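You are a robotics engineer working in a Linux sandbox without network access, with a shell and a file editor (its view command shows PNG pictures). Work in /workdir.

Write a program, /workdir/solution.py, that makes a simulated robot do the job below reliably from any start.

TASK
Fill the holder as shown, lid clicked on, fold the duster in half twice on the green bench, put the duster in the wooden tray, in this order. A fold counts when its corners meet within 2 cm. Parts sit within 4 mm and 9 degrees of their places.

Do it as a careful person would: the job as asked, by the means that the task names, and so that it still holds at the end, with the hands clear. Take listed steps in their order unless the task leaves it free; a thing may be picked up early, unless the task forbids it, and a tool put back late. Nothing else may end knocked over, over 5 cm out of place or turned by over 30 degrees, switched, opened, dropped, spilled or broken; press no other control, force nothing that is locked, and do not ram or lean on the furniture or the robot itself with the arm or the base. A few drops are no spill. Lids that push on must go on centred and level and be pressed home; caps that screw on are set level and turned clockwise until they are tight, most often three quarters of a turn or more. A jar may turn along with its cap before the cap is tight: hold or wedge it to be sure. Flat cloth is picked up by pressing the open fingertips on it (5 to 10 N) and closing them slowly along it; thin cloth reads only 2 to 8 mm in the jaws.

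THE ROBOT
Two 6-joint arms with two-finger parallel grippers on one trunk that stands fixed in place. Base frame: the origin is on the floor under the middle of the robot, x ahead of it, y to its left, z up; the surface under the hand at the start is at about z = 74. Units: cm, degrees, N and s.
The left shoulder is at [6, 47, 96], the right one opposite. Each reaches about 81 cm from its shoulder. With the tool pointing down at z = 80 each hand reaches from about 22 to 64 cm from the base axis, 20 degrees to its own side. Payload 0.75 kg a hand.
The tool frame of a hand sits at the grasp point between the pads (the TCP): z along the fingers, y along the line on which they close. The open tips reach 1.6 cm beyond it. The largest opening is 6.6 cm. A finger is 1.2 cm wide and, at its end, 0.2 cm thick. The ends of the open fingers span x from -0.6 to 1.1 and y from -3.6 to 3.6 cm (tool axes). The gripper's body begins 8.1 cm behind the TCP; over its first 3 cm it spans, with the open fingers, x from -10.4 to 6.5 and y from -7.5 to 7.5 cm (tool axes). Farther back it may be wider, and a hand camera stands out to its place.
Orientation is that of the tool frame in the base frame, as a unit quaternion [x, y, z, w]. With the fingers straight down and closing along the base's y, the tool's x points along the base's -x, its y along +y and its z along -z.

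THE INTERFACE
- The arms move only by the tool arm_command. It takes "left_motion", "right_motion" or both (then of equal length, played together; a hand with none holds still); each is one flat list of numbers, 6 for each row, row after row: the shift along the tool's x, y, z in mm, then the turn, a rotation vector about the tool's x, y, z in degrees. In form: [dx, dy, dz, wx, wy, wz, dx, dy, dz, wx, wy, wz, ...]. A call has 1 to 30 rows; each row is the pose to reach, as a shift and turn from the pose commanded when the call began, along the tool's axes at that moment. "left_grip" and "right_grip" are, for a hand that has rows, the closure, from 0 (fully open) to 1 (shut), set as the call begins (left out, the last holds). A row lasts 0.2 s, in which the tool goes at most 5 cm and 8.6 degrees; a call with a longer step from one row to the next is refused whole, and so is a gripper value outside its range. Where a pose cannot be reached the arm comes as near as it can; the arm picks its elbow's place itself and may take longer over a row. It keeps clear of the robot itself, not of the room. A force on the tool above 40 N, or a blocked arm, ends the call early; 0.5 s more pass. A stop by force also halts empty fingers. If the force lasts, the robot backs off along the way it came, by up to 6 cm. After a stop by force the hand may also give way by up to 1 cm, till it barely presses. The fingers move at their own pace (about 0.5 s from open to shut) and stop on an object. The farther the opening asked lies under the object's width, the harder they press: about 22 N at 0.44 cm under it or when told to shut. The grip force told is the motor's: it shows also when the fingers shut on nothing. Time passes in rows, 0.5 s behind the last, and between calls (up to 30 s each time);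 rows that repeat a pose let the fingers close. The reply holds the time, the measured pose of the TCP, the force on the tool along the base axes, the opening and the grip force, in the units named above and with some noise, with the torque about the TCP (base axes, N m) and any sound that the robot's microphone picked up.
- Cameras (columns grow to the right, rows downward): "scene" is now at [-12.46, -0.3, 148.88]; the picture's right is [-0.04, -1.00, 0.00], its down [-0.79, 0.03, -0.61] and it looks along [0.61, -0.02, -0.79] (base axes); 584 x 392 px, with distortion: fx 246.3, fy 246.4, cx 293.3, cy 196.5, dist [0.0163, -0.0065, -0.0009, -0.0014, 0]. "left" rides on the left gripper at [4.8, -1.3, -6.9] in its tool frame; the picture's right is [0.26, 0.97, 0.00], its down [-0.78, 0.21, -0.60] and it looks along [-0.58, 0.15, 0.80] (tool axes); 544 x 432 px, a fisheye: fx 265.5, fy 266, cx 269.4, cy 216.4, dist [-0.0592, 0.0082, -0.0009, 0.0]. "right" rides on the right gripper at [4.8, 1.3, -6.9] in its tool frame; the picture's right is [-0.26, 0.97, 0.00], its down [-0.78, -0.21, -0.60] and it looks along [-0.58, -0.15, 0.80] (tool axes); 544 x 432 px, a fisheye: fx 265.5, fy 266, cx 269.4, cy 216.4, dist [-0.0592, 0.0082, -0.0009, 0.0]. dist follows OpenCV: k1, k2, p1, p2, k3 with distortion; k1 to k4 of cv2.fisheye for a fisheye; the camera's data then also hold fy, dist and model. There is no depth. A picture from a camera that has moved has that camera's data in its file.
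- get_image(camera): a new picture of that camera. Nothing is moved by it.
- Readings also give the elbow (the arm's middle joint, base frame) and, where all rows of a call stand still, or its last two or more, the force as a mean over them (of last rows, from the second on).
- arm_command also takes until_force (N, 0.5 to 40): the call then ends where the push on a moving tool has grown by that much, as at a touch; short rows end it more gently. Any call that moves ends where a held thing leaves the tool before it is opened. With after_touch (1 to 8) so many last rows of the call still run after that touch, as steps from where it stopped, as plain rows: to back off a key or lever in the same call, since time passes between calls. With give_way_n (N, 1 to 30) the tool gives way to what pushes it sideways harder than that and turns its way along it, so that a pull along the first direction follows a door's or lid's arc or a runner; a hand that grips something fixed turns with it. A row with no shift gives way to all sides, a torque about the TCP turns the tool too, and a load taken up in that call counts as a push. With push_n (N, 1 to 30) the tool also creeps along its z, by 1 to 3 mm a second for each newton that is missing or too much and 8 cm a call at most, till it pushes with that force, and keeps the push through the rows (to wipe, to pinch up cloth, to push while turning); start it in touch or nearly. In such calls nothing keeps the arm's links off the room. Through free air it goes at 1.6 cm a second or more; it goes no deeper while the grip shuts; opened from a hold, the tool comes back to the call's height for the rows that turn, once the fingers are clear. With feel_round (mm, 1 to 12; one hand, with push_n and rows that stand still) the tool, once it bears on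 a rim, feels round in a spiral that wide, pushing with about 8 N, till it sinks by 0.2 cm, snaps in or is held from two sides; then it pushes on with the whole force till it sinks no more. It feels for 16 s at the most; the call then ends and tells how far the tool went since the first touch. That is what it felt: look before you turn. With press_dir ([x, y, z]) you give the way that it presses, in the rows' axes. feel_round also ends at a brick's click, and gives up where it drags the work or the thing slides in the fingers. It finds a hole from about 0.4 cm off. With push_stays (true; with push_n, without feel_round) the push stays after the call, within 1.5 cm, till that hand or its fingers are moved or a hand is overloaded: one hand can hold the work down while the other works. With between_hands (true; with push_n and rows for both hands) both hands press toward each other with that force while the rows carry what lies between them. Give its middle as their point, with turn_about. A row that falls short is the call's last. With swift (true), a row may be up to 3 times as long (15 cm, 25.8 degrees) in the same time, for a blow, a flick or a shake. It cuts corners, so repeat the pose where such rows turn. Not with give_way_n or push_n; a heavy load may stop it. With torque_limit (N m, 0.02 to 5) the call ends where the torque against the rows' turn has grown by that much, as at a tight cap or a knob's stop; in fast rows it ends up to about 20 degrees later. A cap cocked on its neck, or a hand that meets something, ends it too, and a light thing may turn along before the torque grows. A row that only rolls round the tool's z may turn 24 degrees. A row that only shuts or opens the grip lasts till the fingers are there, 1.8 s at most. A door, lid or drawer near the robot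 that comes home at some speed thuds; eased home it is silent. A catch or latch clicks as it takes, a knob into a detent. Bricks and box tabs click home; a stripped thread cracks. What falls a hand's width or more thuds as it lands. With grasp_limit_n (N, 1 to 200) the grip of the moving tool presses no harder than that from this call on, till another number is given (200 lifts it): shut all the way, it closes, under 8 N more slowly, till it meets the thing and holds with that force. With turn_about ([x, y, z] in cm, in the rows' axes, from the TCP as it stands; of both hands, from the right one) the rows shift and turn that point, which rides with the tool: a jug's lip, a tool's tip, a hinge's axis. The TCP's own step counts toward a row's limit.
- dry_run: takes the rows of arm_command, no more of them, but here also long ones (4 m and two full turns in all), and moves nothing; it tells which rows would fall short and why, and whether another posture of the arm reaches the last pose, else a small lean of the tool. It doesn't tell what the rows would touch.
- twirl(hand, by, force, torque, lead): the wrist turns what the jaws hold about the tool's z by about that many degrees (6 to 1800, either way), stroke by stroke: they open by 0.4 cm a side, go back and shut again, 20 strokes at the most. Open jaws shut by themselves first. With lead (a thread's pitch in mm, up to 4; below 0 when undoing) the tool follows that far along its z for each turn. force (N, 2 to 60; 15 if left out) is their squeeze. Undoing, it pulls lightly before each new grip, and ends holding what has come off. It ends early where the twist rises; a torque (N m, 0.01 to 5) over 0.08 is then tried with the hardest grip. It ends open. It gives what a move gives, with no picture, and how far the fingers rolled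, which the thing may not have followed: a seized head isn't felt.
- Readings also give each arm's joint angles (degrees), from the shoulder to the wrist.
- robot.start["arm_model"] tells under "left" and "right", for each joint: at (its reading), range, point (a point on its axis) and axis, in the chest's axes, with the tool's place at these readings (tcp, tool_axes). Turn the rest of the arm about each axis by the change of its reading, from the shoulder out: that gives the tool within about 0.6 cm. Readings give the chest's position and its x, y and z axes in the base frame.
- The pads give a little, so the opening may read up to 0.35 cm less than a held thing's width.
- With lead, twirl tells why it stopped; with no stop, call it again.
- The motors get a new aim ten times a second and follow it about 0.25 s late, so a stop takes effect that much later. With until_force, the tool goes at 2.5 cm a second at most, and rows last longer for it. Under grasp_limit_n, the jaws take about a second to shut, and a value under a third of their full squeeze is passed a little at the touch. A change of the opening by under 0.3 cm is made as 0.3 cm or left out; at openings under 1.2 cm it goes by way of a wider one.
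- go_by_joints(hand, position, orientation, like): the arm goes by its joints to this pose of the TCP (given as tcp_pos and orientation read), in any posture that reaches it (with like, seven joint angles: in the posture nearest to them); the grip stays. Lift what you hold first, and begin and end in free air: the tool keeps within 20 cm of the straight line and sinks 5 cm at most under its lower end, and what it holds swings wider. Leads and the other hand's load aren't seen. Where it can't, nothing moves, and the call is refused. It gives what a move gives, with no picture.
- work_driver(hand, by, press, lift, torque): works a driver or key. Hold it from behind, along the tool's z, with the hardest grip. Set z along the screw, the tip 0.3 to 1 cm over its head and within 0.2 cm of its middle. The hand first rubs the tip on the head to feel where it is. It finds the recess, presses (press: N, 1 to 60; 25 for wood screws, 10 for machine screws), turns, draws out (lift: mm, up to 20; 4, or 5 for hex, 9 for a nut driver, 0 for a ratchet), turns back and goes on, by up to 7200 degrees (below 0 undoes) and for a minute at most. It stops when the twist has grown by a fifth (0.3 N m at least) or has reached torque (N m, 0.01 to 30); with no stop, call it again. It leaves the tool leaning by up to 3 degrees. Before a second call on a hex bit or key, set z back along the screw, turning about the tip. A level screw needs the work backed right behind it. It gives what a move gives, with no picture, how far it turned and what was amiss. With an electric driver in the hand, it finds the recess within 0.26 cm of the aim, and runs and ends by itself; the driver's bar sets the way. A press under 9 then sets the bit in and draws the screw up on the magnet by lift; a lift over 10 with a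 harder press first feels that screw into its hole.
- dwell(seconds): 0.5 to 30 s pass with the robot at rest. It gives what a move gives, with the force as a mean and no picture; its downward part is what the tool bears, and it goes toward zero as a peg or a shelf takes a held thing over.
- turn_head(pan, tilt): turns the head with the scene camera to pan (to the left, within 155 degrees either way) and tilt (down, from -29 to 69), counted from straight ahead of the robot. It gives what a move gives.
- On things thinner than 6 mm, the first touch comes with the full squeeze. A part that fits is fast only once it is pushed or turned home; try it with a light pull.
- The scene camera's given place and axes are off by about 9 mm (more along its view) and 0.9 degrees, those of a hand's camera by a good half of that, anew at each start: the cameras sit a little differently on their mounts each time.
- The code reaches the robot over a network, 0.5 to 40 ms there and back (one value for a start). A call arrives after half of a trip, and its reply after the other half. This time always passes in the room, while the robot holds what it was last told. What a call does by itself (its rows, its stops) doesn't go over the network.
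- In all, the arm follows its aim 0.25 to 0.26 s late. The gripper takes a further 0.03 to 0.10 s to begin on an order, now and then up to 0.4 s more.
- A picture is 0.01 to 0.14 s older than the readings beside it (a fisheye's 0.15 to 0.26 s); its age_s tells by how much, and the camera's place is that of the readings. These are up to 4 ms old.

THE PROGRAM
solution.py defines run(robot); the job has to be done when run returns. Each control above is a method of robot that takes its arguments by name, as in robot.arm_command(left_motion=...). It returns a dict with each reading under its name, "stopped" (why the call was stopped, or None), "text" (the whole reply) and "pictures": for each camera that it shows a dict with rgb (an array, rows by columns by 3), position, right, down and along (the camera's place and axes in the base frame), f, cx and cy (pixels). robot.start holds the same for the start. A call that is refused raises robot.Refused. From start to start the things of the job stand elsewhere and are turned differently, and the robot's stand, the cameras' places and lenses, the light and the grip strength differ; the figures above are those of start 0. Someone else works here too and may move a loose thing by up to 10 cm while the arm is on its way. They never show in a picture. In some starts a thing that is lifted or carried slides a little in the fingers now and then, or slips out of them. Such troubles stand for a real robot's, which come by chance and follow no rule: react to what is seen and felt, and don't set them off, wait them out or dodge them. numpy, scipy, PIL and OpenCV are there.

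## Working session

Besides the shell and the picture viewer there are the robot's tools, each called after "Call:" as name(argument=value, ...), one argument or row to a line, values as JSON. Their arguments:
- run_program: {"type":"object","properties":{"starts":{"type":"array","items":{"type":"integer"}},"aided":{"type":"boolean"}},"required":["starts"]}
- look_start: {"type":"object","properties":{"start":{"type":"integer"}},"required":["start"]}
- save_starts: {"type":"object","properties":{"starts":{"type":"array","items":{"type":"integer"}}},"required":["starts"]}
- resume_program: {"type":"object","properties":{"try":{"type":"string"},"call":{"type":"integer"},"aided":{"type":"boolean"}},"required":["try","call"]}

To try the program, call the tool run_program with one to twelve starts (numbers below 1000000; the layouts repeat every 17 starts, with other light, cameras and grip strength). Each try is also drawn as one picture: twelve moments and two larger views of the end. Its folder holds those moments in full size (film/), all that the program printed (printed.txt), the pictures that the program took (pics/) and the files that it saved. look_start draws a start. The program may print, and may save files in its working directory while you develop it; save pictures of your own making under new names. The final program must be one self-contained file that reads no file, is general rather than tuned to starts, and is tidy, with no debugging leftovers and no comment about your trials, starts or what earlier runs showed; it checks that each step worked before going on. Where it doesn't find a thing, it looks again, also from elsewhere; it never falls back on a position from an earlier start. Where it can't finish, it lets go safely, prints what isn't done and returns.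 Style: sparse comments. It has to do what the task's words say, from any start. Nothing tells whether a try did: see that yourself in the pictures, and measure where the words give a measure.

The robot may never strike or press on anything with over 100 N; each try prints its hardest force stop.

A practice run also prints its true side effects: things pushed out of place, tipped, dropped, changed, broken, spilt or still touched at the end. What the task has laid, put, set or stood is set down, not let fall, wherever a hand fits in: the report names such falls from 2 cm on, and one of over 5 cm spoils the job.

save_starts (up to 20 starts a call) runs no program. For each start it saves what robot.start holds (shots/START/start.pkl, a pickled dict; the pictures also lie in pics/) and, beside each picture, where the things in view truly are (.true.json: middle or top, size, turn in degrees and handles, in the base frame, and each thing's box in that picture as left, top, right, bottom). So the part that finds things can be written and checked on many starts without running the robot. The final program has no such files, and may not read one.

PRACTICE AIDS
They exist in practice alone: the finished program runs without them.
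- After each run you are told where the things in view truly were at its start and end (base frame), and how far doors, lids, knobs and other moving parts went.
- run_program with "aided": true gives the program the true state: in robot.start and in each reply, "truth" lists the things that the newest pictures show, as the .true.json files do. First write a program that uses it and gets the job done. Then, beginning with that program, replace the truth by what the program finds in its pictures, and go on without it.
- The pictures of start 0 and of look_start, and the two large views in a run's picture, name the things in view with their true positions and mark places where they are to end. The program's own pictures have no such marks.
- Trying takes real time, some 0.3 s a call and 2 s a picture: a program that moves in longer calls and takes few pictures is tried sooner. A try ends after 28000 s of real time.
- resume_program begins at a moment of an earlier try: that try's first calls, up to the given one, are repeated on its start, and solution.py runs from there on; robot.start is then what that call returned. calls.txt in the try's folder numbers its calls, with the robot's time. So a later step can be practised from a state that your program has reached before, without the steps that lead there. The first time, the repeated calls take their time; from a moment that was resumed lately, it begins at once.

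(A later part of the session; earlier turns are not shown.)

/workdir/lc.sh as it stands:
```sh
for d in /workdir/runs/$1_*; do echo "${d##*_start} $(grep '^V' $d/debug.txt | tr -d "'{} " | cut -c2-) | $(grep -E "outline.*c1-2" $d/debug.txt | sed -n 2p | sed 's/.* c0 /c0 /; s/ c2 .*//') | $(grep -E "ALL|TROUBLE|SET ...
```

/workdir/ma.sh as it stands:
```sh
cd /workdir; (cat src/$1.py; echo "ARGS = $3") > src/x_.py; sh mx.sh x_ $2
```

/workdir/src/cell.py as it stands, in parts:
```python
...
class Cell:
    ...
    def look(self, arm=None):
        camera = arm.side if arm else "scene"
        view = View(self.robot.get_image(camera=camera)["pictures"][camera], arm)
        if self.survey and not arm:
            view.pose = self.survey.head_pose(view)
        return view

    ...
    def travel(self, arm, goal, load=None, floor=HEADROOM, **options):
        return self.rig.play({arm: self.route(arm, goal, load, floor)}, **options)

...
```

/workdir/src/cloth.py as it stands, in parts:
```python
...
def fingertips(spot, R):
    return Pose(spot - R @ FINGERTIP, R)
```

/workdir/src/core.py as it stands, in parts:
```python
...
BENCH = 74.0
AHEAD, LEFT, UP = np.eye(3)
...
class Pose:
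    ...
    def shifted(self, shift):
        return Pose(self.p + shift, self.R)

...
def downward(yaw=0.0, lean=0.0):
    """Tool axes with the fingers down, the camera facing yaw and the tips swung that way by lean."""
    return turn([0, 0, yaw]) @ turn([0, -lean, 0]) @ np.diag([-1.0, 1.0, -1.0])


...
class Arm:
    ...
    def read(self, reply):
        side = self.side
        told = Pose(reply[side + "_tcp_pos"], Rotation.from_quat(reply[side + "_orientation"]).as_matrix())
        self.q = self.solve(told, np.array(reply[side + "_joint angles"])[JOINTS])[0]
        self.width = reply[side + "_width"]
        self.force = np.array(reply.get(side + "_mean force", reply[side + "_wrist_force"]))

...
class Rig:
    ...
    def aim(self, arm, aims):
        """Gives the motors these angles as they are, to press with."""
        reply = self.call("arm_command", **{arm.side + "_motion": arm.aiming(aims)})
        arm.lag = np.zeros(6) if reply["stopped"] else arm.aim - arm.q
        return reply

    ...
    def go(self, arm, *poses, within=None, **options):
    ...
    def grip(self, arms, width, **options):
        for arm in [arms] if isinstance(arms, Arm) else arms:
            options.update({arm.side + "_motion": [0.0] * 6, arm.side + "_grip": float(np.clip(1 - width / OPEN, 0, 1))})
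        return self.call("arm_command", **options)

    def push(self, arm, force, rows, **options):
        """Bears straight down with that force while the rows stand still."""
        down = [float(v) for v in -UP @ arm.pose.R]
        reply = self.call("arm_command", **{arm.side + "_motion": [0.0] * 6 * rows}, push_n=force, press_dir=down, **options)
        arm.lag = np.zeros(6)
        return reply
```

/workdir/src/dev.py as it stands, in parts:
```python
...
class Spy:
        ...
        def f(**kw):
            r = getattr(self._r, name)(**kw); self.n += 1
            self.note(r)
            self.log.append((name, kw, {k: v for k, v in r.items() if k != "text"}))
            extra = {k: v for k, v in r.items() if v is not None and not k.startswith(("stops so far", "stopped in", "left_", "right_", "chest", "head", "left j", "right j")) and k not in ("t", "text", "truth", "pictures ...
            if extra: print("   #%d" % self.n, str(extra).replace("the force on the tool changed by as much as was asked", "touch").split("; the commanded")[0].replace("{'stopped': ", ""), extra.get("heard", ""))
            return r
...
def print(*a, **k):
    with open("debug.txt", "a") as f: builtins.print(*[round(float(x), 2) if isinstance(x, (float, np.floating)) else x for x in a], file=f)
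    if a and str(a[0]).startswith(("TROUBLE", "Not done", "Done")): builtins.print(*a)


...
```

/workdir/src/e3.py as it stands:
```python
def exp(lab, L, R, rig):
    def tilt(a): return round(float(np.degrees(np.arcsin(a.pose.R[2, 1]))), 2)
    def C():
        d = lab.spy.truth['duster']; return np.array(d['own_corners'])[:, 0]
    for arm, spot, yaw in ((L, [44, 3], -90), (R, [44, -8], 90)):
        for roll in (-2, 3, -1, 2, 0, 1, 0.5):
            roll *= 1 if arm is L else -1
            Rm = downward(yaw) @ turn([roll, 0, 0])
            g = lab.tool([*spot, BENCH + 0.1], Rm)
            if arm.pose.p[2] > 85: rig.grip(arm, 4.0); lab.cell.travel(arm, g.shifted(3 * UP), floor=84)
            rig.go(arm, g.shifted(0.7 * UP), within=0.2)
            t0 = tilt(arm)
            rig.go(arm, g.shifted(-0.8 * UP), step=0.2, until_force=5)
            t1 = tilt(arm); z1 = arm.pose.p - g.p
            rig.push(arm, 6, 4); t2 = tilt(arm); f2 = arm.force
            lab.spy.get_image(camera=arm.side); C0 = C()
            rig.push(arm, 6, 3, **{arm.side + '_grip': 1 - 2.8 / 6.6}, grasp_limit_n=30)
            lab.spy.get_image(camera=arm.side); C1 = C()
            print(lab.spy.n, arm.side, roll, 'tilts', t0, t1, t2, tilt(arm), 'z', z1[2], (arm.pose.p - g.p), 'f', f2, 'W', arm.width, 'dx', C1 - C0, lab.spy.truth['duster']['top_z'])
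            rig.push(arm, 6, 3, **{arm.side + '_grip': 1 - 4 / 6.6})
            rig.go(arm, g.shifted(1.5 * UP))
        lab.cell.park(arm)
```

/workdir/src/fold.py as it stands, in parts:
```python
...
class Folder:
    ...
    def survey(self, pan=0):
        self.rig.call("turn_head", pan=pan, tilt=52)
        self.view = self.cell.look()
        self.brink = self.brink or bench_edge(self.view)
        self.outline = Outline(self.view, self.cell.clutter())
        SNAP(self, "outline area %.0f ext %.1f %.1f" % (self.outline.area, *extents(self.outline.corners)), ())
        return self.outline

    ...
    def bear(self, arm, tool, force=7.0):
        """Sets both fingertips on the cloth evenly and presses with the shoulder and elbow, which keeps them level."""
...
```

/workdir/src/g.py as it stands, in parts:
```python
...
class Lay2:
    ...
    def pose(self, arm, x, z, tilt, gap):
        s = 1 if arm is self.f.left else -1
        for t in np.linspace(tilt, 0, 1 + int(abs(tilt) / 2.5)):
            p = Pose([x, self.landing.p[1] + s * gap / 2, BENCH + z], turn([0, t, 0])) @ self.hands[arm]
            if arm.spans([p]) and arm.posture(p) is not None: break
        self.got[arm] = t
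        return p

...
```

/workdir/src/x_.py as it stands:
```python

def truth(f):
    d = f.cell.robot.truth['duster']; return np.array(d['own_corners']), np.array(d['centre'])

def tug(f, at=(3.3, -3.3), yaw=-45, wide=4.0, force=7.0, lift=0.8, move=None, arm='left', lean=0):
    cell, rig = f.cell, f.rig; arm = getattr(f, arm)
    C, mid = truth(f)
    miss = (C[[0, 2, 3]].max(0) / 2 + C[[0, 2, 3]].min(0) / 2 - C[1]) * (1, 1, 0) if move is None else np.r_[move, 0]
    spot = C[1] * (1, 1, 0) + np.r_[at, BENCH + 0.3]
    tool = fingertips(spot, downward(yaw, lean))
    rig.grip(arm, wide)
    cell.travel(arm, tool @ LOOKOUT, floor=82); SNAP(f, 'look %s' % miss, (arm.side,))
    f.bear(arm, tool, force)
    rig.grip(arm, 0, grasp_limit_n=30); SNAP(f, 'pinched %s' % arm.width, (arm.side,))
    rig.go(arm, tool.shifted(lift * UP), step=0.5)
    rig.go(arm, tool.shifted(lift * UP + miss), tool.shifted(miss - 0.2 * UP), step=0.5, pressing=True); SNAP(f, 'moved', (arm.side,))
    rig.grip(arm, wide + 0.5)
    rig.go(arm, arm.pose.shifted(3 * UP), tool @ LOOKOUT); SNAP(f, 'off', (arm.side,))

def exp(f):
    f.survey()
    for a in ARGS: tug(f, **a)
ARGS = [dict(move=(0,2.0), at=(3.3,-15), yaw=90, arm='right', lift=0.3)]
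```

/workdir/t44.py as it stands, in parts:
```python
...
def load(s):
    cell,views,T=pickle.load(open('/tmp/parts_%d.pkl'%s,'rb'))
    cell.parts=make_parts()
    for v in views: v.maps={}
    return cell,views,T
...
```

```bash
cd /workdir; for r in 102 103 105 106; do sh lc.sh $r | cut -c1-230; done; python -c "
import json,glob,numpy as np
for n in (0,1,2,5):
    t=json.load(open(glob.glob('shots/%d/pics/*scene.true.json'%n)[0]))
    t=t if isinstance(t,list) else t['things']
    d=[x for x in t if x['name']=='duster'][0]; print(d)
"
```

```text
12 s1:0.3,t1:20,stow:0 | c0 -0.6 1.0 c1-2 -0.6 0.9 | laid x 0.1 -1.1 -1.4 y 1.0 0.5 -0.3 ALL 2.0|x 0.1 -1.1 -1.5 y 1.0 0.4 -0.3 ALL 2.1|
13 t1:30,stow:0 | c0 -0.3 0.6 c1-2 0 0.5 | laid x 0.4 1.5 -0.1 y 0.2 1.5 1.4 ALL 2.1|x 0.4 1.1 -0.3 y 0.2 1.5 1.3 ALL 1.9|
14 t1:30,stow:0 | c0 -0.3 0.6 c1-2 0 0.6 | laid x 0.6 0.6 -0.2 y 1.2 0.4 0.8 ALL 1.3|x 0.6 0.6 -0.2 y 1.2 0.5 0.8 ALL 1.3|
3 s1:0.45,stow:0 | c0 -1.6 1.2 c1-2 -0.9 1.2 | laid x -0.8 -2.3 -3.5 y 1.5 0.4 0.6 ALL 3.6|x -0.7 -2.3 -3.4 y 1.5 0.5 0.6 ALL 3.5|
37 s1:0.3,t1:20,stow:0 | c0 -0.3 0.8 c1-2 -0.3 0.7 | laid x 0.6 0.1 -1.0 y 1.0 1.1 0.8 ALL 1.6|x 0.6 0 -1.0 y 1.0 1.1 0.8 ALL 1.6|
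38 s1:0.45,stow:0 | c0 -0.3 0.6 c1-2 0.9 0.7 | laid x -0.4 -0.7 -1.1 y 0.7 -0.1 1.1 ALL 1.6|x -0.4 -0.7 -1.1 y 0.7 -0.1 1.2 ALL 1.6|
4 t1:30,stow:0 | c0 -0.2 0.7 c1-2 0 0.6 | laid x 0.3 0.4 -0.2 y 0.5 -0.3 0 ALL 0.9|x 0.3 0.4 -0.2 y 0.5 -0.3 0 ALL 0.9|
41 s1:0.3,t1:20,stow:0 | c0 -0.4 0.7 c1-2 -0.2 0.4 | laid x 0.6 0.3 -0.3 y 1.2 4.6 4.1 ALL 4.6|x 0.6 0.2 -0.3 y 1.1 4.5 4.0 ALL 4.5|
42 s1:0.3,t1:20,stow:0 | c0 -0.4 0.7 c1-2 -0.1 0.6 | laid x 0.9 1.5 -0.2 y 1.4 0.6 0.2 ALL 1.7|x 0.9 1.5 -0.2 y 1.4 0.6 0.2 ALL 1.7|
47 s1:0.45,stow:0 | c0 -0.3 0.5 c1-2 0.9 0.8 | laid x 0.4 0.3 -0.1 y 1.1 -1.1 0.3 ALL 2.2|x 0.4 0.3 -0.2 y 1.1 -1.1 0.3 ALL 2.2|
8 t1:30,stow:0 | c0 -0.3 0.7 c1-2 -0.1 0.6 | laid x 0.5 0.6 0 y 0.7 -0.2 0.7 ALL 1.1|x 0.5 0.5 0 y 0.7 -0.2 0.7 ALL 1.0|
9 s1:0.45,stow:0 | c0 0.2 1.1 c1-2 0.1 1.0 | laid x 0.1 -0.4 -0.1 y -1.7 -1.2 0.9 ALL 2.6|x 0.1 -0.5 -0.1 y -1.7 -1.2 0.9 ALL 2.6|
12 rs:0.15,rw:5.4 | c0 -0.2 0.9 c1-2 -0.4 0.9 | x 2.8 -0.7 -0.1 y 1.4 -2.7 -0.5 ALL 5.4|TROUBLE the folded duster lies where the hand can't draw it into the tray|
13 rs:0.1 | c0 0 0.8 c1-2 -0.1 0.8 | x 0.3 0.3 -0.1 y 0.8 0.1 0.6 ALL 0.9|x 0.4 0.6 -0.2 y 0.9 -0.4 0 ALL 1.3|inside 9.84 [-0.16  1.22] -4.16|
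14 rs:0.1 | c0 -0.3 0.6 c1-2 0 0.6 | x 0.6 0.8 -0.2 y 1.3 0.2 0.1 ALL 1.5|x 0.3 0.3 -0.1 y 0.9 -0.1 -0.3 ALL 1.2|inside 10.65 [0.31 1.43] -11.91|
3 rs:0.1 | c0 -0.3 0.8 c1-2 -0.4 0.7 | x 0.5 0.1 -0.6 y 1.0 0.7 0.2 ALL 1.4|x 0.6 0.9 -0.2 y 1.1 0.2 -0.2 ALL 1.5|inside 9.96 [-1.04  1.23] -5.09|
37 rs:0.15,rw:5.4 | c0 -0.3 0.8 c1-2 -0.5 0.8 | x 0.5 -0.1 -0.9 y 0.9 0.1 -0.8 ALL 2.2|x 0.3 -0.1 -0.3 y 1.1 -0.5 -0.9 ALL 2.0|inside 11.18 [0.49 1.8 ] -9.69|
38 rs:0.15,rw:5.4 | c0 -0.4 0.7 c1-2 -0.1 0.6 | x -1.1 -1.3 -1.9 y -1.3 -0.2 0.3 ALL 1.9|x -1.2 -1.0 -2.4 y -0.9 -0.3 0.1 ALL 2.4|inside 11.01 [-1.21  2.35] -11.03|
4 rs:0.1 | c0 -0.2 0.8 c1-2 0 0.7 | x 0.2 -0.1 -0.3 y -0.4 -1.0 0.2 ALL 1.2|x 0.2 0 -0.2 y -0.1 -1.0 0 ALL 1.1|inside 11.45 [-0.24  2.48] -14.36|
41 rs:0.1 | c0 -0.3 0.8 c1-2 -0.1 0.4 | x 1.9 -1.8 -0.9 y 0.5 -4.2 0.3 ALL 6.0|x 2.0 0.1 0 y 2.1 -4.5 -0.3 ALL 6.9|inside 10.01 [0.01 1.25] 1.03|
42 rs:0.15,rw:5.4 | c0 -0.4 0.8 c1-2 -0.1 0.6 | x -1.1 -1.7 -3.6 y -0.1 -0.9 -2.2 ALL 4.2|x -0.9 -0.6 -3.1 y 0 -0.6 -2.7 z -0.1 0 1.3 ALL 4.3|inside 9.44 [-1.15  0.34] -3.21|
47 rs:0.15,rw:5.4 | c0 -0.3 0.6 c1-2 0 0.7 | x 0.4 1.4 -0.2 y 0.7 0.9 0.7 ALL 1.7|x 0.5 1.4 -0.2 y 0.6 -0.1 -0.3 ALL 1.6|inside 10.09 [-0.24  1.47] -7.99|
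8 rs:0.15,rw:5.4 | c0 -0.4 0.7 c1-2 -0.2 0.5 | x 0.2 0 -0.2 y 0.6 0.4 0.8 ALL 0.8|x 0.2 0.8 0 y 0.8 0 0.3 ALL 1.0|inside 9.14 [0.8  0.82] 0.75|
9 rs:0.1 | c0 -0.2 0.9 c1-2 -0.3 0.9 |  SETBACK the left hand can't get to the duster| SETBACK the left hand can't get to the duster| SETBACK the left hand can't get to the duster| SETBACK the left hand can't get to the duster| SE
0 wide:5.4,ls:0.1 | c0 -0.1 0.9 c1-2 -0.1 0.9 | x 0.5 0.8 0.1 y 0.3 1.1 1.9 ALL 1.9|x 0.3 1.7 0.4 y 1.0 0.1 0.3 ALL 1.8|inside 9.57 [-0.24  1.42] -2.06|
12 wide:5.4,ls:0.1 | c0 -0.3 0.9 c1-2 -0.2 0.8 | x 1.0 -0.5 -0.2 y 1.4 -1.6 0.5 ALL 3.4|TROUBLE the folded duster lies where the hand can't draw it into the tray|
2 wide:5.4,ls:0.1 |  | TROUBLE the duster lies where the hands can't fold it|
34 wide:5.4,ls:0.1 | c0 -0.4 0.7 c1-2 0 0.6 | x 0.4 1.3 -0.2 y 1.0 -0.4 -0.7 ALL 1.8|x -0.1 1.7 -0.2 y 1.0 -0.9 -1.5 ALL 2.7|inside 12.54 [0.29 1.99] -6.75|TROUBLE the folded duster lies where the hand can't draw it into the tray|
35 wide:5.4,ls:0.1 | c0 -0.2 0.9 c1-2 -0.2 0.6 | x 0.8 1.0 0.3 y 1.1 1.3 0.5 ALL 1.6|x 0.6 0.6 0.3 y 1.2 0.5 -0.1 ALL 1.3|inside 9.51 [0.27 1.05] -2.5|
36 wide:5.4,ls:0.1 |  | TROUBLE the duster lies where the hands can't fold it|
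37 wide:5.4,ls:0.1 | c0 -0.2 0.8 c1-2 -0.3 0.7 | x 0.5 0.2 -0.4 y 0.1 -0.8 -0.5 ALL 1.1|x 0.6 0.2 -0.1 y 0.1 -0.8 -0.8 ALL 1.2|inside 9.24 [0.16 0.08] 2.06|
38 wide:5.4,ls:0.1 | c0 -0.3 0.8 c1-2 -0.3 0.4 | x 0.3 0.2 0 y 1.3 0.5 1.2 ALL 1.3|x 0.2 0.1 0.4 y 1.5 -0.1 0.3 ALL 1.6|inside 10.14 [-0.59  0.71] -7.41|
42 wide:5.4,ls:0.1 | c0 -0.3 0.7 c1-2 -0.2 0.6 | x 0.9 0.6 -0.2 y 1.6 -0.6 -0.6 ALL 2.5|x 0.4 0.2 0 y 1.5 -0.7 -0.8 ALL 2.3|inside 9.7 [-0.3   1.02] -0.86|
44 wide:5.4,ls:0.1 | c0 0 0.7 c1-2 -0.1 0.7 | x -0.7 -0.4 -0.9 y 0 3.5 4.1 ALL 4.2|x -0.4 -0.3 -1.4 y 0.5 3.6 3.8 ALL 4.1|inside 10.1 [-1.16 -0.08] -4.68|
7 wide:5.4,ls:0.1 | c0 -0.3 0.7 c1-2 -0.1 0.5 | x 0.8 0.8 0.1 y 1.7 0.8 0.4 ALL 1.9|x 0.6 0.5 0 y 1.3 0.2 0.1 ALL 1.4|inside 9.7 [0.52 1.2 ] -4.94|
9 wide:5.4,ls:0.1 | c0 -0.1 0.9 c1-2 0 0.9 | x 0.4 -0.4 0 y 0.3 0.1 2.1 ALL 2.1|x 0.1 0.4 0.2 y 0.1 -1.1 0.9 ALL 2.0|inside 11.27 [-0.22  2.04] -9.63|
0 stow:0,cycles:[(25,15),(25,15),(25,15),(0,15),(25,0)] | c0 0.1 0.8 c1-2 0.1 0.8 |  SETBACK the duster is not in both hands|laid 25 15 x 1.6 0.4 2.4 y 2.1 -3.0 0.6 ALL 5.2|laid 25 15 x 1.7 0.7 2.8 y 2.2 -2.7 0.8 ALL 5.0|laid 25 1
13 stow:0,cycles:[(25,15),(25,15),(25,15),(0,15),(25,0)] | c0 -0.2 0.7 c1-2 0.1 0.7 | laid 25 15 x 0.5 0.5 -0.1 y 1.0 -0.5 0.1 ALL 1.5|laid 25 15 x 0.5 0.5 -0.2 y 1.5 0.3 0.9 ALL 1.6|laid 25 15 x 0.4 0.4 -0.3 y 1.6 0.6 1.1 ALL 1.7
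14 stow:0,cycles:[(25,15),(25,15),(25,15),(0,15),(25,0)] | c0 -0.2 0.6 c1-2 0 0.5 | laid 25 15 x 1.2 1.3 0 y 1.5 1.3 0.9 ALL 1.9|laid 25 15 x 1.1 1.2 -0.1 y 1.7 1.5 1.3 ALL 2.0|laid 25 15 x 1.1 1.1 -0.1 y 1.8 1.6 1.5 ALL 2.1|laid 
34 stow:0,cycles:[(25,15),(25,15),(25,15),(0,15),(25,0)] | c0 -0.2 0.8 c1-2 -0.1 0.7 | laid 25 15 x 0.1 0 0 y 0.2 -2.2 -1.1 ALL 2.4|laid 25 15 x 0.1 -0.1 -0.1 y 0.1 -0.4 0.8 ALL 1.2|laid 25 15 x 0.1 0 0 y 0 -0.5 0.7 ALL 1.2|laid 0
37 stow:0,cycles:[(25,15),(25,15),(25,15),(0,15),(25,0)] | c0 -0.5 0.9 c1-2 -0.5 0.8 | laid 25 15 x 0.6 -0.1 -0.4 y 0.8 0.1 -0.3 ALL 1.5|laid 25 15 x 0.5 0.1 -0.4 y 0.6 0.7 0.2 ALL 1.0|laid 25 15 x 0.6 0.2 -0.2 y 0.7 0.6 0.1 ALL 1
4 stow:0,cycles:[(25,15),(25,15),(25,15),(0,15),(25,0)] | c0 -0.4 0.8 c1-2 -0.1 0.7 | laid 25 15 x 0 -0.5 -1.5 y 2.5 0.8 1.1 ALL 2.5|laid 25 15 x 0 -0.4 -1.7 y 3.1 1.0 0.9 ALL 3.1|laid 25 15 x 0 -0.4 -1.7 y 3.0 1.0 0.8 ALL 3.0|lai
42 stow:0,cycles:[(25,15),(25,15),(25,15),(0,15),(25,0)] | c0 -0.3 0.8 c1-2 0 0.6 | laid 25 15 x -1.1 -1.4 -3.5 y -0.2 0 -1.6 ALL 3.8|laid 25 15 x -1.3 -1.4 -3.5 y -0.6 0 -1.7 ALL 3.9|laid 25 15 x -1.3 -1.4 -3.5 y -0.6 -0.3 -2.1 A
9 stow:0,cycles:[(25,15),(25,15),(25,15),(0,15),(25,0)] | c0 -0.3 0.8 c1-2 -0.1 0.6 | laid 25 15 x 0.5 1.4 -0.2 y 1.0 1.0 0.3 ALL 1.7|laid 25 15 x 0.5 1.4 -0.1 y 1.1 1.0 0.2 ALL 1.7|laid 25 15 x 0.6 1.3 -0.1 y 1.4 0.5 -0.4 ALL 1.9
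{'name': 'duster', 'centre': [49.1, -3.8, 74.0], 'corners': [[65.7, -21.0, 74.1], [65.8, 13.4, 74.1], [31.6, 14.1, 74.1], [31.5, -20.2, 74.1]], 'top_z': 74.4, 'own_corners': [[31.6, 14.1, 74.1], [31.5, -20.2, 74.1], [65.7, -21.0, 74.1], [65.8, 13.4, 74.1]], 'lies_open': 1.0, 'box': [246, 164, 344, 235]}
{'name': 'duster', 'centre': [55.4, -4.8, 74.0], 'corners': [[72.5, -21.5, 74.1], [71.6, 12.8, 74.1], [37.5, 12.7, 74.1], [38.3, -21.7, 74.1]], 'top_z': 74.2, 'own_corners': [[37.5, 12.7, 74.1], [38.3, -21.7, 74.1], [72.5, -21.5, 74.1], [71.6, 12.8, 74.1]], 'lies_open': 1.0, 'box': [300, 154, 389, 228]}
{'name': 'duster', 'centre': [56.7, -9.5, 74.0], 'corners': [[73.6, -26.3, 74.1], [73.1, 8.0, 74.1], [38.9, 8.1, 74.1], [39.5, -26.3, 74.1]], 'top_z': 74.2, 'own_corners': [[38.9, 8.1, 74.1], [39.5, -26.3, 74.1], [73.6, -26.3, 74.1], [73.1, 8.0, 74.1]], 'lies_open': 1.0, 'box': [269, 170, 383, 249]}
{'name': 'duster', 'centre': [49.4, -19.0, 74.0], 'corners': [[66.5, -2.2, 74.1], [32.3, -0.7, 74.1], [31.5, -35.0, 74.1], [65.6, -36.5, 74.1]], 'top_z': 74.2, 'own_corners': [[32.3, -0.7, 74.1], [31.5, -35.0, 74.1], [65.6, -36.5, 74.1], [66.5, -2.2, 74.1]], 'lies_open': 1.0, 'box': [309, 216, 414, 297]}
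```

```bash
cd /workdir; cat mx.sh src/x.py lg.sh show.py t62.py; cat runs/105_start35/debug.txt; ls runs/105_start35 runs/105_start35/pics | head -30; head -5 runs/105_start35/calls.txt
```

```text
cd /workdir/src; cat core.py vision.py survey.py cell.py fill.py cloth.py fold.py main.py dev.py x.py $1.py | sed "s/^STATE = ''/STATE = '$2'/" > ../solution.py; cd ..; python -c "import solution"


def run(robot):
    spy = Spy(robot); t0 = time.time()
    try:
        cell = load_state(spy)
        f = Folder(cell); f.side = 34.3
        exp(f)
    except Trouble as e:
        print("TROUBLE", e)
    finally:
        spy.save()
for d in $(ls -d /workdir/runs/* | tail -$1); do echo "== ${d##*/}"; grep -vE "${X:-bear|rim|^inside [2-9][0-9]|^  *$}" $d/debug.txt | sed 's/ c3 [^xc]*x/ x/; s/area [0-9]* ext//; s/ w [0-9.]* / w /' | cut -c1-${W:-120}; done
import sys,pickle,cv2,numpy as np
# show.py rundir cols scale n1 n2 ...  (call numbers of get_image; ranges a-b; optional camera filter cam=left)
d=sys.argv[1];cols=int(sys.argv[2]);sc=float(sys.argv[3]);L=pickle.load(open(d+'/log.pkl','rb'))['log']
ns=[];cam=None
for a in sys.argv[4:]:
    if a.startswith('cam='): cam=a[4:].split(',')
    elif '-' in a: x,y=a.split('-');ns+=range(int(x),min(int(y),len(L))+1)
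    else: ns.append(int(a))
o=[]
for n in ns:
    for c,p in L[n-1][2].get('pictures',{}).items():
        if cam and c not in cam: continue
        im=p['rgb'][:,:,::-1]
        if c=='scene': im=cv2.resize(im[80:296,130:402],None,fx=2,fy=2,interpolation=2)
        im=cv2.resize(im,None,fx=sc,fy=sc,interpolation=3 if sc<1 else 2);cv2.putText(im,f'{n} {c}',(3,14),0,.5,(255,255,0),1);o.append(im)
while len(o)%cols:o.append(o[0]*0)
cv2.imwrite('pics/a.png',np.vstack([np.hstack(o[i:i+cols]) for i in range(0,len(o),cols)]))
import cv2, numpy as np, pickle, sys, re
# per run: pictures after the given tags, with the corners' y moves since the strip lay flat
np.set_printoptions(precision=1,suppress=True,linewidth=200)
tags=sys.argv[1].split(','); cam=sys.argv[2]; o=[]
for r in sys.argv[3:]:
    a,b=r.split('_'); d='runs/%s_start%s'%(a,b)
    T=open(d+'/debug.txt').read().split('\n'); L=pickle.load(open(d+'/log.pkl','rb'))['log']
    def cor(j):
        while True:
            for t in L[j][2].get('truth') or []:
                if t['name']=='duster': return np.array(t['own_corners'])
            j-=1
    i0=[i for i,l in enumerate(T) if ' outline ' in l][1]; A=cor(int(T[i0].split()[0])-1)
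    s=r
    for tag in tags:
        ls=[l for l in T[i0:] if ' %s '%tag in l]
        if not ls: o.append(np.zeros((200,400,3),np.uint8)); continue
        n=int(ls[0].split()[0]); D=cor(n-1)-A
        s+=' | %s c3 %.1f c2 %.1f c0 %.1f c1 %.1f'%(tag,*D[[3,2,0,1],1])
        k=max(k for k in range(n) if cam in L[k][2].get('pictures',{}))
        im=np.ascontiguousarray(L[k][2]['pictures'][cam]['rgb'][90:290,70:470,::-1])
        im=np.clip(255*(im/255.)**0.6,0,255).astype(np.uint8)
        cv2.putText(im,r+' '+tag,(3,14),0,.42,(255,0,0),1); o.append(im)
    res=[l for l in T if 'outline' in l and 'ALL' in l]
    print(s,'|',re.sub('.* x ','',res[0]) if res else '')
n=len(tags); cv2.imwrite('pics/a.png',np.vstack([np.hstack(o[i:i+n]) for i in range(0,len(o),n)]))
V {'wide': 5.4, 'ls': 0.1}
4 outline area 1194 ext 34.1 33.4 c3 71.6 12.8 c0 -34.1 -0.1 c1-2 -34.1 -0.2 c2 0.8 -34.3
plan [0. 0. 0.] [31.8 -5.5 74. ] [(92, -10), (92, 0)]
  rim [54.75 12.  ] ends 2 0.05
  rim [ 55.41 -22.37] ends 2 0.21
   bear 1 [-0.11  0.06  0.27] tilt -0.09 F [-1.74  0.92  5.98]
   bear 1 [0.01 0.02 0.07] tilt -0.1 F [-0.39 -0.05  5.59]
20 pinched c3 69.4 12.7 c0 -29.7 0.1 c1-2 -30 0 c2 1.0 -34.3 w 0.21 0.19
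24 hanging c3 25.9 11.3 c0 -0.2 1.2 c1-2 -1.0 0.6 c2 0.8 -33.7 w 0.21 0.19
32 outline area 629 ext 17.1 34.3 c3 31.2 11.7 c0 -0.2 0.9 c1-2 -0.2 0.6 c2 0.1 -34.1
plan [0. 0. 0.] [ 32.55 -11.    74.  ] [(1, 25), (1, 0)]
  rim [30.14 -4.97] ends 2 0.29
  rim [47.5 -5.4] ends 2 0.64
  band [0.21 0.2 ] [1.3  1.49]
   bear 2 [ 0.   -0.2   0.08] tilt -0.01 F [-0.85 -1.34  7.3 ]
   bear 0 [-0.06 -0.06  0.01] tilt -0.15 F [-2.18 -2.46  5.63]
59 pinched c3 30.9 10 c0 0 0.7 c1-2 -0.2 0.8 c2 0.1 -30.3 w 0.67 0.17
  lifted 0.0
64 hanging c3 26.8 -3.4 x 0.1 -1.6 -0.9 y 0.6 -0.2 -1.0 z 0.6 1.4 0.2 ALL 2.1 w 0.23 0.17
73 outline area 333 ext 17.9 16.5 c3 32.6 -3.5 x 0.8 1.0 0.3 y 1.1 1.3 0.5 ALL 1.6
inside 44.54 [-16.38  34.39] -8.09
tow [ 41.38 -11.56  74.  ] 7.89 [(84, 18)] -87.94
86 gripped c3 32.5 -3.5 x 0.8 1.0 0.3 y 1.1 1.3 0.5 ALL 1.6 w 3.34 0.53
89 towed c3 66.1 -36.9 x 0.5 0.6 0.2 y 1.2 0.5 -0.1 ALL 1.3
96 outline area 294 ext 16.1 15.6 c3 66.1 -36.8 x 0.6 0.6 0.3 y 1.2 0.5 -0.1 ALL 1.3
inside 9.51 [0.27 1.05] -2.5
time 426.51
runs/105_start35:
calls.txt
debug.txt
film
film.png
log.pkl
pics
printed.txt
solution.py

runs/105_start35/pics:
000_left.json
000_left.png
000_right.json
000_right.png
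000_scene.json
000_scene.png
005_scene.json
005_scene.png
013_left.json
013_left.png
014_right.json
014_right.png
016_scene.json
016_scene.png
026_scene.json
026_scene.png
031_scene.json
031_scene.png
043_scene.json
1 3.8 s arm_command
2 8.2 s arm_command
3 9.3 s turn_head
4 9.3 s get_image
5 25.9 s arm_command
```

```bash
cd /workdir; cat > src/x8.py <<'E'

def truth(f):
    d = f.cell.robot.truth['duster']; return np.array(d['own_corners'])

def trial(f, at=(4.0, 0), yaw=0, wide=4.5, force=15.0, mode='plain', lean=0, limit=30):
    cell, rig = f.cell, f.rig; arm = f.left
    cell.look(); C = truth(f)
    spot = (C[2] + C[3]) / 2 * (1, 1, 0) + np.r_[at, BENCH + 0.2]
    tool = fingertips(spot, downward(yaw, lean))
    rig.grip(arm, wide)
    cell.travel(arm, tool @ Pose(-4 * UP), floor=80)
    f.bear(arm, tool, force)
    F = arm.force[2]
    if mode == 'plain': rig.grip(arm, 0, grasp_limit_n=limit)
    elif mode == 'push': rig.push(arm, force, 12, left_grip=1.0, grasp_limit_n=limit)
    elif mode == 'steps':
        for w in np.arange(wide - 0.35, 1.0, -0.35): rig.grip(arm, w)
        rig.grip(arm, 0, grasp_limit_n=limit)
    cell.look(arm); cell.look(); D = truth(f) - C
    print(cell.robot.n, (at, wide, force, mode, lean, limit), 'F %.1f %.1f' % (F, arm.force[2]), 'w', arm.width, 'c3 %.1f c2 %.1f c0 %.1f c1 %.1f' % tuple(D[[3, 2, 0, 1], 1]))
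    rig.grip(arm, wide + 0.4, grasp_limit_n=30)
    rig.go(arm, arm.pose.shifted(3 * UP))

def exp(f):
    f.survey()
    for a in ARGS: trial(f, **a)
E
sh ma.sh x8 c35 "[dict(at=(4,0),force=14),dict(at=(4,4),force=22),dict(at=(4,-4),force=30),dict(at=(4,0),force=8,limit=6),dict(at=(4,4),force=15,limit=6),dict(at=(4,-4),force=8,mode='steps'),dict(at=(4,0),force=3),dict(at=(4,4),force=20,mode='push',limit=7)]"
```

```text
(no output)
```

Call:
resume_program(
  try="105_start35",
  call=32,
  aided=true,
)

```text
start 35: the program ran to its end; ended at 88 s after 4 calls; force stops 0; side effects: none; picture: runs/108_start35/film.png
truly, at the start (base frame, cm): polish tin middle [43.2, 41.5, 76.1], turned 173.0 degrees; lemon oil bottle middle [53.6, 24.0, 78.7], turned 21.0 degrees; round wax brush middle [43.6, 18.5, 79.6], turned 106.0 degrees; pale filler stick middle [43.3, 31.1, 77.1], turned -120.0 degrees; dark filler stick middle [36.4, 28.2, 77.1], turned -25.0 degrees; red lid middle [35.8, 20.1, 74.6], turned -146.0 degrees; duster middle [55.4, -4.8, 74.0], its own corners [[37.5, 12.7, 74.1], [38.3, -21.7, 74.1], [72.4, -21.5, 74.1], [71.6, 12.8, 74.1]], 100% lying open; green bench top [70.0, -8.0, 74.0], turned -90.0 degrees; wooden tray top [57.9, -45.8, 74.5], turned -88.0 degrees
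truly, at the end (base frame, cm): polish tin middle [43.2, 41.5, 76.1], turned 173.0 degrees; lemon oil bottle middle [53.6, 24.0, 78.7], turned 21.0 degrees; round wax brush middle [43.6, 18.5, 79.6], turned 106.0 degrees; pale filler stick middle [43.3, 31.1, 77.1], turned -120.0 degrees; dark filler stick middle [36.4, 28.2, 77.1], turned -25.0 degrees; red lid middle [35.8, 20.1, 74.6], turned -146.0 degrees; duster middle [39.2, -5.3, 74.2], its own corners [[31.0, 12.6, 74.1], [31.1, -21.8, 74.2], [31.3, -22.4, 74.1], [31.2, 11.7, 74.1]], 54% lying open; green bench top [70.0, -8.0, 74.0], turned -90.0 degrees; wooden tray top [57.9, -45.8, 74.5], turned -88.0 degrees; wooden tray middle [57.9, -45.8, 75.5], turned -88.0 degrees
TROUBLE the left hand has no clear way to [35.6 -5.4 79.9]
```

```bash
cd /workdir; W=170 sh lg.sh 1
```

```text
== 108_start35
2 outline  17.1 34.4 c3 31.2 11.7 c0 -0.2 0.9 c1-2 -0.2 0.6 c2 0.1 -34.1
TROUBLE the left hand has no clear way to [35.6 -5.4 79.9]
```

```bash
cd /workdir; sed -i "s/arm = f.left/arm = f.right/; s/left_grip/right_grip/" src/x8.py; sh ma.sh x8 c35 "[dict(at=(5,0),force=14),dict(at=(5,-4),force=22),dict(at=(5,-8),force=30),dict(at=(5,0),force=8,limit=6),dict(at=(5,-4),force=15,limit=6),dict(at=(5,-8),force=8,mode='steps'),dict(at=(5,0),force=3),dict(at=(5,-4),force=20,mode='push',limit=7)]"
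```

```text
(no output)
```

Call:
resume_program(
  try="105_start35",
  call=32,
  aided=true,
)

```text
start 35: the program ran to its end; ended at 113 s after 18 calls; force stops 0; side effects: duster is still touched; picture: runs/109_start35/film.png
truly, at the start (base frame, cm): polish tin middle [43.2, 41.5, 76.1], turned 173.0 degrees; lemon oil bottle middle [53.6, 24.0, 78.7], turned 21.0 degrees; round wax brush middle [43.6, 18.5, 79.6], turned 106.0 degrees; pale filler stick middle [43.3, 31.1, 77.1], turned -120.0 degrees; dark filler stick middle [36.4, 28.2, 77.1], turned -25.0 degrees; red lid middle [35.8, 20.1, 74.6], turned -146.0 degrees; duster middle [55.4, -4.8, 74.0], its own corners [[37.5, 12.7, 74.1], [38.3, -21.7, 74.1], [72.4, -21.5, 74.1], [71.6, 12.8, 74.1]], 100% lying open; green bench top [70.0, -8.0, 74.0], turned -90.0 degrees; wooden tray top [57.9, -45.8, 74.5], turned -88.0 degrees
truly, at the end (base frame, cm): polish tin middle [43.2, 41.5, 76.1], turned 173.0 degrees; lemon oil bottle middle [53.6, 24.0, 78.7], turned 21.0 degrees; round wax brush middle [43.6, 18.5, 79.6], turned 106.0 degrees; pale filler stick middle [43.3, 31.1, 77.1], turned -120.0 degrees; dark filler stick middle [36.4, 28.2, 77.1], turned -25.0 degrees; red lid middle [35.8, 20.1, 74.6], turned -146.0 degrees; duster middle [38.8, -5.3, 74.2], its own corners [[29.2, 10.1, 74.1], [29.8, -19.7, 74.1], [31.0, -22.1, 74.1], [31.1, 11.6, 74.1]], 52% lying open; green bench top [70.0, -8.0, 74.0], turned -90.0 degrees
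TROUBLE arm_command was refused: row 1 steps farther than a row can; nothing moved
```

```bash
cd /workdir; W=170 sh lg.sh 1
```

```text
== 109_start35
2 outline  17.6 33.9 c3 31.2 11.7 c0 -0.2 0.9 c1-2 -0.2 0.6 c2 0.1 -34.1
16 ((5, 0), 4.5, 14, 'plain', 0, 30) F 11.8 14.7 w c3 -0.6 c2 0.7 c0 -3.1 c1 2.5
TROUBLE arm_command was refused: row 1 steps farther than a row can; nothing moved
```

```bash
cd /workdir; python - <<'E'
s=open('src/x8.py').read()
s=s.replace("    rig.go(arm, arm.pose.shifted(3 * UP))","    rig.aim(arm, [arm.q + arm.lag * s for s in (0.8, 0.6, 0.4, 0.2, 0)])\n    rig.go(arm, arm.pose.shifted(3 * UP))").replace("'w', arm.width","'W', arm.width")
open('src/x8.py','w').write(s)
E
grep -h "14, 'plain" runs/109_start35/debug.txt
sh ma.sh x8 c35 "[dict(at=(5,0),force=20),dict(at=(5,-4),force=8,limit=6),dict(at=(5,-8),force=15,limit=6),dict(at=(5,0),force=8,mode='steps'),dict(at=(5,-4),force=3),dict(at=(5,-8),force=20,mode='push',limit=7)]"
```

```text
16 ((5, 0), 4.5, 14, 'plain', 0, 30) F 11.8 14.7 w 0.78 c3 -0.6 c2 0.7 c0 -3.1 c1 2.5
```

Call:
resume_program(
  try="105_start35",
  call=32,
  aided=true,
)

```text
start 35: the program ran to its end; ended at 237 s after 103 calls; force stops 0; side effects: none; picture: runs/110_start35/film.png
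truly, at the start (base frame, cm): polish tin middle [43.2, 41.5, 76.1], turned 173.0 degrees; lemon oil bottle middle [53.6, 24.0, 78.7], turned 21.0 degrees; round wax brush middle [43.6, 18.5, 79.6], turned 106.0 degrees; pale filler stick middle [43.3, 31.1, 77.1], turned -120.0 degrees; dark filler stick middle [36.4, 28.2, 77.1], turned -25.0 degrees; red lid middle [35.8, 20.1, 74.6], turned -146.0 degrees; duster middle [55.4, -4.8, 74.0], its own corners [[37.5, 12.7, 74.1], [38.3, -21.7, 74.1], [72.4, -21.5, 74.1], [71.6, 12.8, 74.1]], 100% lying open; green bench top [70.0, -8.0, 74.0], turned -90.0 degrees; wooden tray top [57.9, -45.8, 74.5], turned -88.0 degrees
truly, at the end (base frame, cm): polish tin middle [43.2, 41.5, 76.1], turned 173.0 degrees; lemon oil bottle middle [53.6, 24.0, 78.7], turned 21.0 degrees; round wax brush middle [43.6, 18.5, 79.6], turned 106.0 degrees; pale filler stick middle [43.3, 31.1, 77.1], turned -120.0 degrees; dark filler stick middle [36.4, 28.2, 77.1], turned -25.0 degrees; red lid middle [35.8, 20.1, 74.6], turned -146.0 degrees; duster middle [37.8, -7.5, 74.3], its own corners [[27.0, 7.0, 73.2], [29.5, -20.5, 74.3], [30.7, -23.6, 74.1], [29.7, 9.0, 74.1]], 50% lying open; green bench top [70.0, -8.0, 74.0], turned -90.0 degrees; wooden tray middle [57.9, -45.8, 75.5], turned -88.0 degrees
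```

```bash
cd /workdir; W=170 sh lg.sh 1
```

```text
== 110_start35
2 outline  17.6 33.9 c3 31.2 11.7 c0 -0.2 0.9 c1-2 -0.2 0.6 c2 0.1 -34.1
14 ((5, 0), 4.5, 20, 'plain', 0, 30) F 15.6 16.6 W 0.84 c3 -0.5 c2 1.1 c0 -2.7 c1 2.7
27 ((5, -4), 4.5, 8, 'plain', 0, 6) F 11.8 11.9 W 1.39 c3 -0.5 c2 0.2 c0 -0.2 c1 1.8
42 ((5, -8), 4.5, 15, 'plain', 0, 6) F 15.8 16.1 W 0.76 c3 0.1 c2 0.8 c0 0.1 c1 1.3
   #65 'stopped in row 1 (right hand): the held thing left the tool 
68 ((5, 0), 4.5, 8, 'steps', 0, 30) F 9.3 1.5 W 0.19 c3 -0.5 c2 0.0 c0 -1.9 c1 0.2
87 ((5, -4), 4.5, 3, 'plain', 0, 30) F 2.6 6.1 W 0.27 c3 -0.1 c2 0.2 c0 0.1 c1 1.2
100 ((5, -8), 4.5, 20, 'push', 0, 7) F 17.4 20.3 W 1.95 c3 0.0 c2 2.2 c0 0.0 c1 2.2
```

```bash
cd /workdir; sh ma.sh x8 c35 "[dict(at=(5,0),force=20,mode='push',limit=7)]"
```

```text
(no output)
```

Call:
resume_program(
  try="105_start35",
  call=32,
  aided=true,
)

```text
start 35: the program ran to its end; ended at 117 s after 19 calls; force stops 0; side effects: duster is still touched; picture: runs/111_start35/film.png
truly, at the start (base frame, cm): polish tin middle [43.2, 41.5, 76.1], turned 173.0 degrees; lemon oil bottle middle [53.6, 24.0, 78.7], turned 21.0 degrees; round wax brush middle [43.6, 18.5, 79.6], turned 106.0 degrees; pale filler stick middle [43.3, 31.1, 77.1], turned -120.0 degrees; dark filler stick middle [36.4, 28.2, 77.1], turned -25.0 degrees; red lid middle [35.8, 20.1, 74.6], turned -146.0 degrees; duster middle [55.4, -4.8, 74.0], its own corners [[37.5, 12.7, 74.1], [38.3, -21.7, 74.1], [72.4, -21.5, 74.1], [71.6, 12.8, 74.1]], 100% lying open; green bench top [70.0, -8.0, 74.0], turned -90.0 degrees; wooden tray top [57.9, -45.8, 74.5], turned -88.0 degrees
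truly, at the end (base frame, cm): polish tin middle [43.2, 41.5, 76.1], turned 173.0 degrees; lemon oil bottle middle [53.6, 24.0, 78.7], turned 21.0 degrees; round wax brush middle [43.6, 18.5, 79.6], turned 106.0 degrees; pale filler stick middle [43.3, 31.1, 77.1], turned -120.0 degrees; dark filler stick middle [36.4, 28.2, 77.1], turned -25.0 degrees; red lid middle [35.8, 20.1, 74.6], turned -146.0 degrees; duster middle [38.7, -5.7, 74.2], its own corners [[29.2, 10.2, 74.1], [29.9, -20.3, 74.1], [31.3, -22.8, 74.1], [31.0, 11.4, 74.1]], 52% lying open; green bench top [70.0, -8.0, 74.0], turned -90.0 degrees
```

```bash
cd /workdir; W=170 sh lg.sh 1;  sh ma.sh x8 c35 "[dict(at=(5,0),force=8,mode='push',limit=5)]"
```

```text
== 111_start35
2 outline  17.6 33.9 c3 31.2 11.7 c0 -0.2 0.9 c1-2 -0.2 0.6 c2 0.1 -34.1
16 ((5, 0), 4.5, 20, 'push', 0, 7) F 16.7 20.5 W 0.88 c3 -0.7 c2 0.7 c0 -2.9 c1 2.5
   #17 {'right hand out of reach, approached as far as the arm can': "row 1 (row 1: the arm can't take that pose from this posture; short by 0.0 cm and 3.0 degrees)"} 
```

Call:
resume_program(
  try="105_start35",
  call=32,
  aided=true,
)

```text
start 35: the program ran to its end; ended at 114 s after 18 calls; force stops 0; side effects: none; picture: runs/112_start35/film.png
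truly, at the start (base frame, cm): polish tin middle [43.2, 41.5, 76.1], turned 173.0 degrees; lemon oil bottle middle [53.6, 24.0, 78.7], turned 21.0 degrees; round wax brush middle [43.6, 18.5, 79.6], turned 106.0 degrees; pale filler stick middle [43.3, 31.1, 77.1], turned -120.0 degrees; dark filler stick middle [36.4, 28.2, 77.1], turned -25.0 degrees; red lid middle [35.8, 20.1, 74.6], turned -146.0 degrees; duster middle [55.4, -4.8, 74.0], its own corners [[37.5, 12.7, 74.1], [38.3, -21.7, 74.1], [72.4, -21.5, 74.1], [71.6, 12.8, 74.1]], 100% lying open; green bench top [70.0, -8.0, 74.0], turned -90.0 degrees; wooden tray top [57.9, -45.8, 74.5], turned -88.0 degrees
truly, at the end (base frame, cm): polish tin middle [43.2, 41.5, 76.1], turned 173.0 degrees; lemon oil bottle middle [53.6, 24.0, 78.7], turned 21.0 degrees; round wax brush middle [43.6, 18.5, 79.6], turned 106.0 degrees; pale filler stick middle [43.3, 31.1, 77.1], turned -120.0 degrees; dark filler stick middle [36.4, 28.2, 77.1], turned -25.0 degrees; red lid middle [35.8, 20.1, 74.6], turned -146.0 degrees; duster middle [38.7, -5.5, 74.2], its own corners [[29.0, 9.8, 74.0], [30.0, -20.1, 74.1], [31.2, -22.4, 74.1], [31.1, 11.5, 74.1]], 53% lying open; green bench top [70.0, -8.0, 74.0], turned -90.0 degrees
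```

```bash
cd /workdir; W=170 sh lg.sh 1
```

```text
== 112_start35
2 outline  17.6 33.9 c3 31.2 11.7 c0 -0.2 0.9 c1-2 -0.2 0.6 c2 0.1 -34.1
15 ((5, 0), 4.5, 8, 'push', 0, 5) F 11.2 8.7 W 0.19 c3 -0.6 c2 0.6 c0 -3.2 c1 2.4
```

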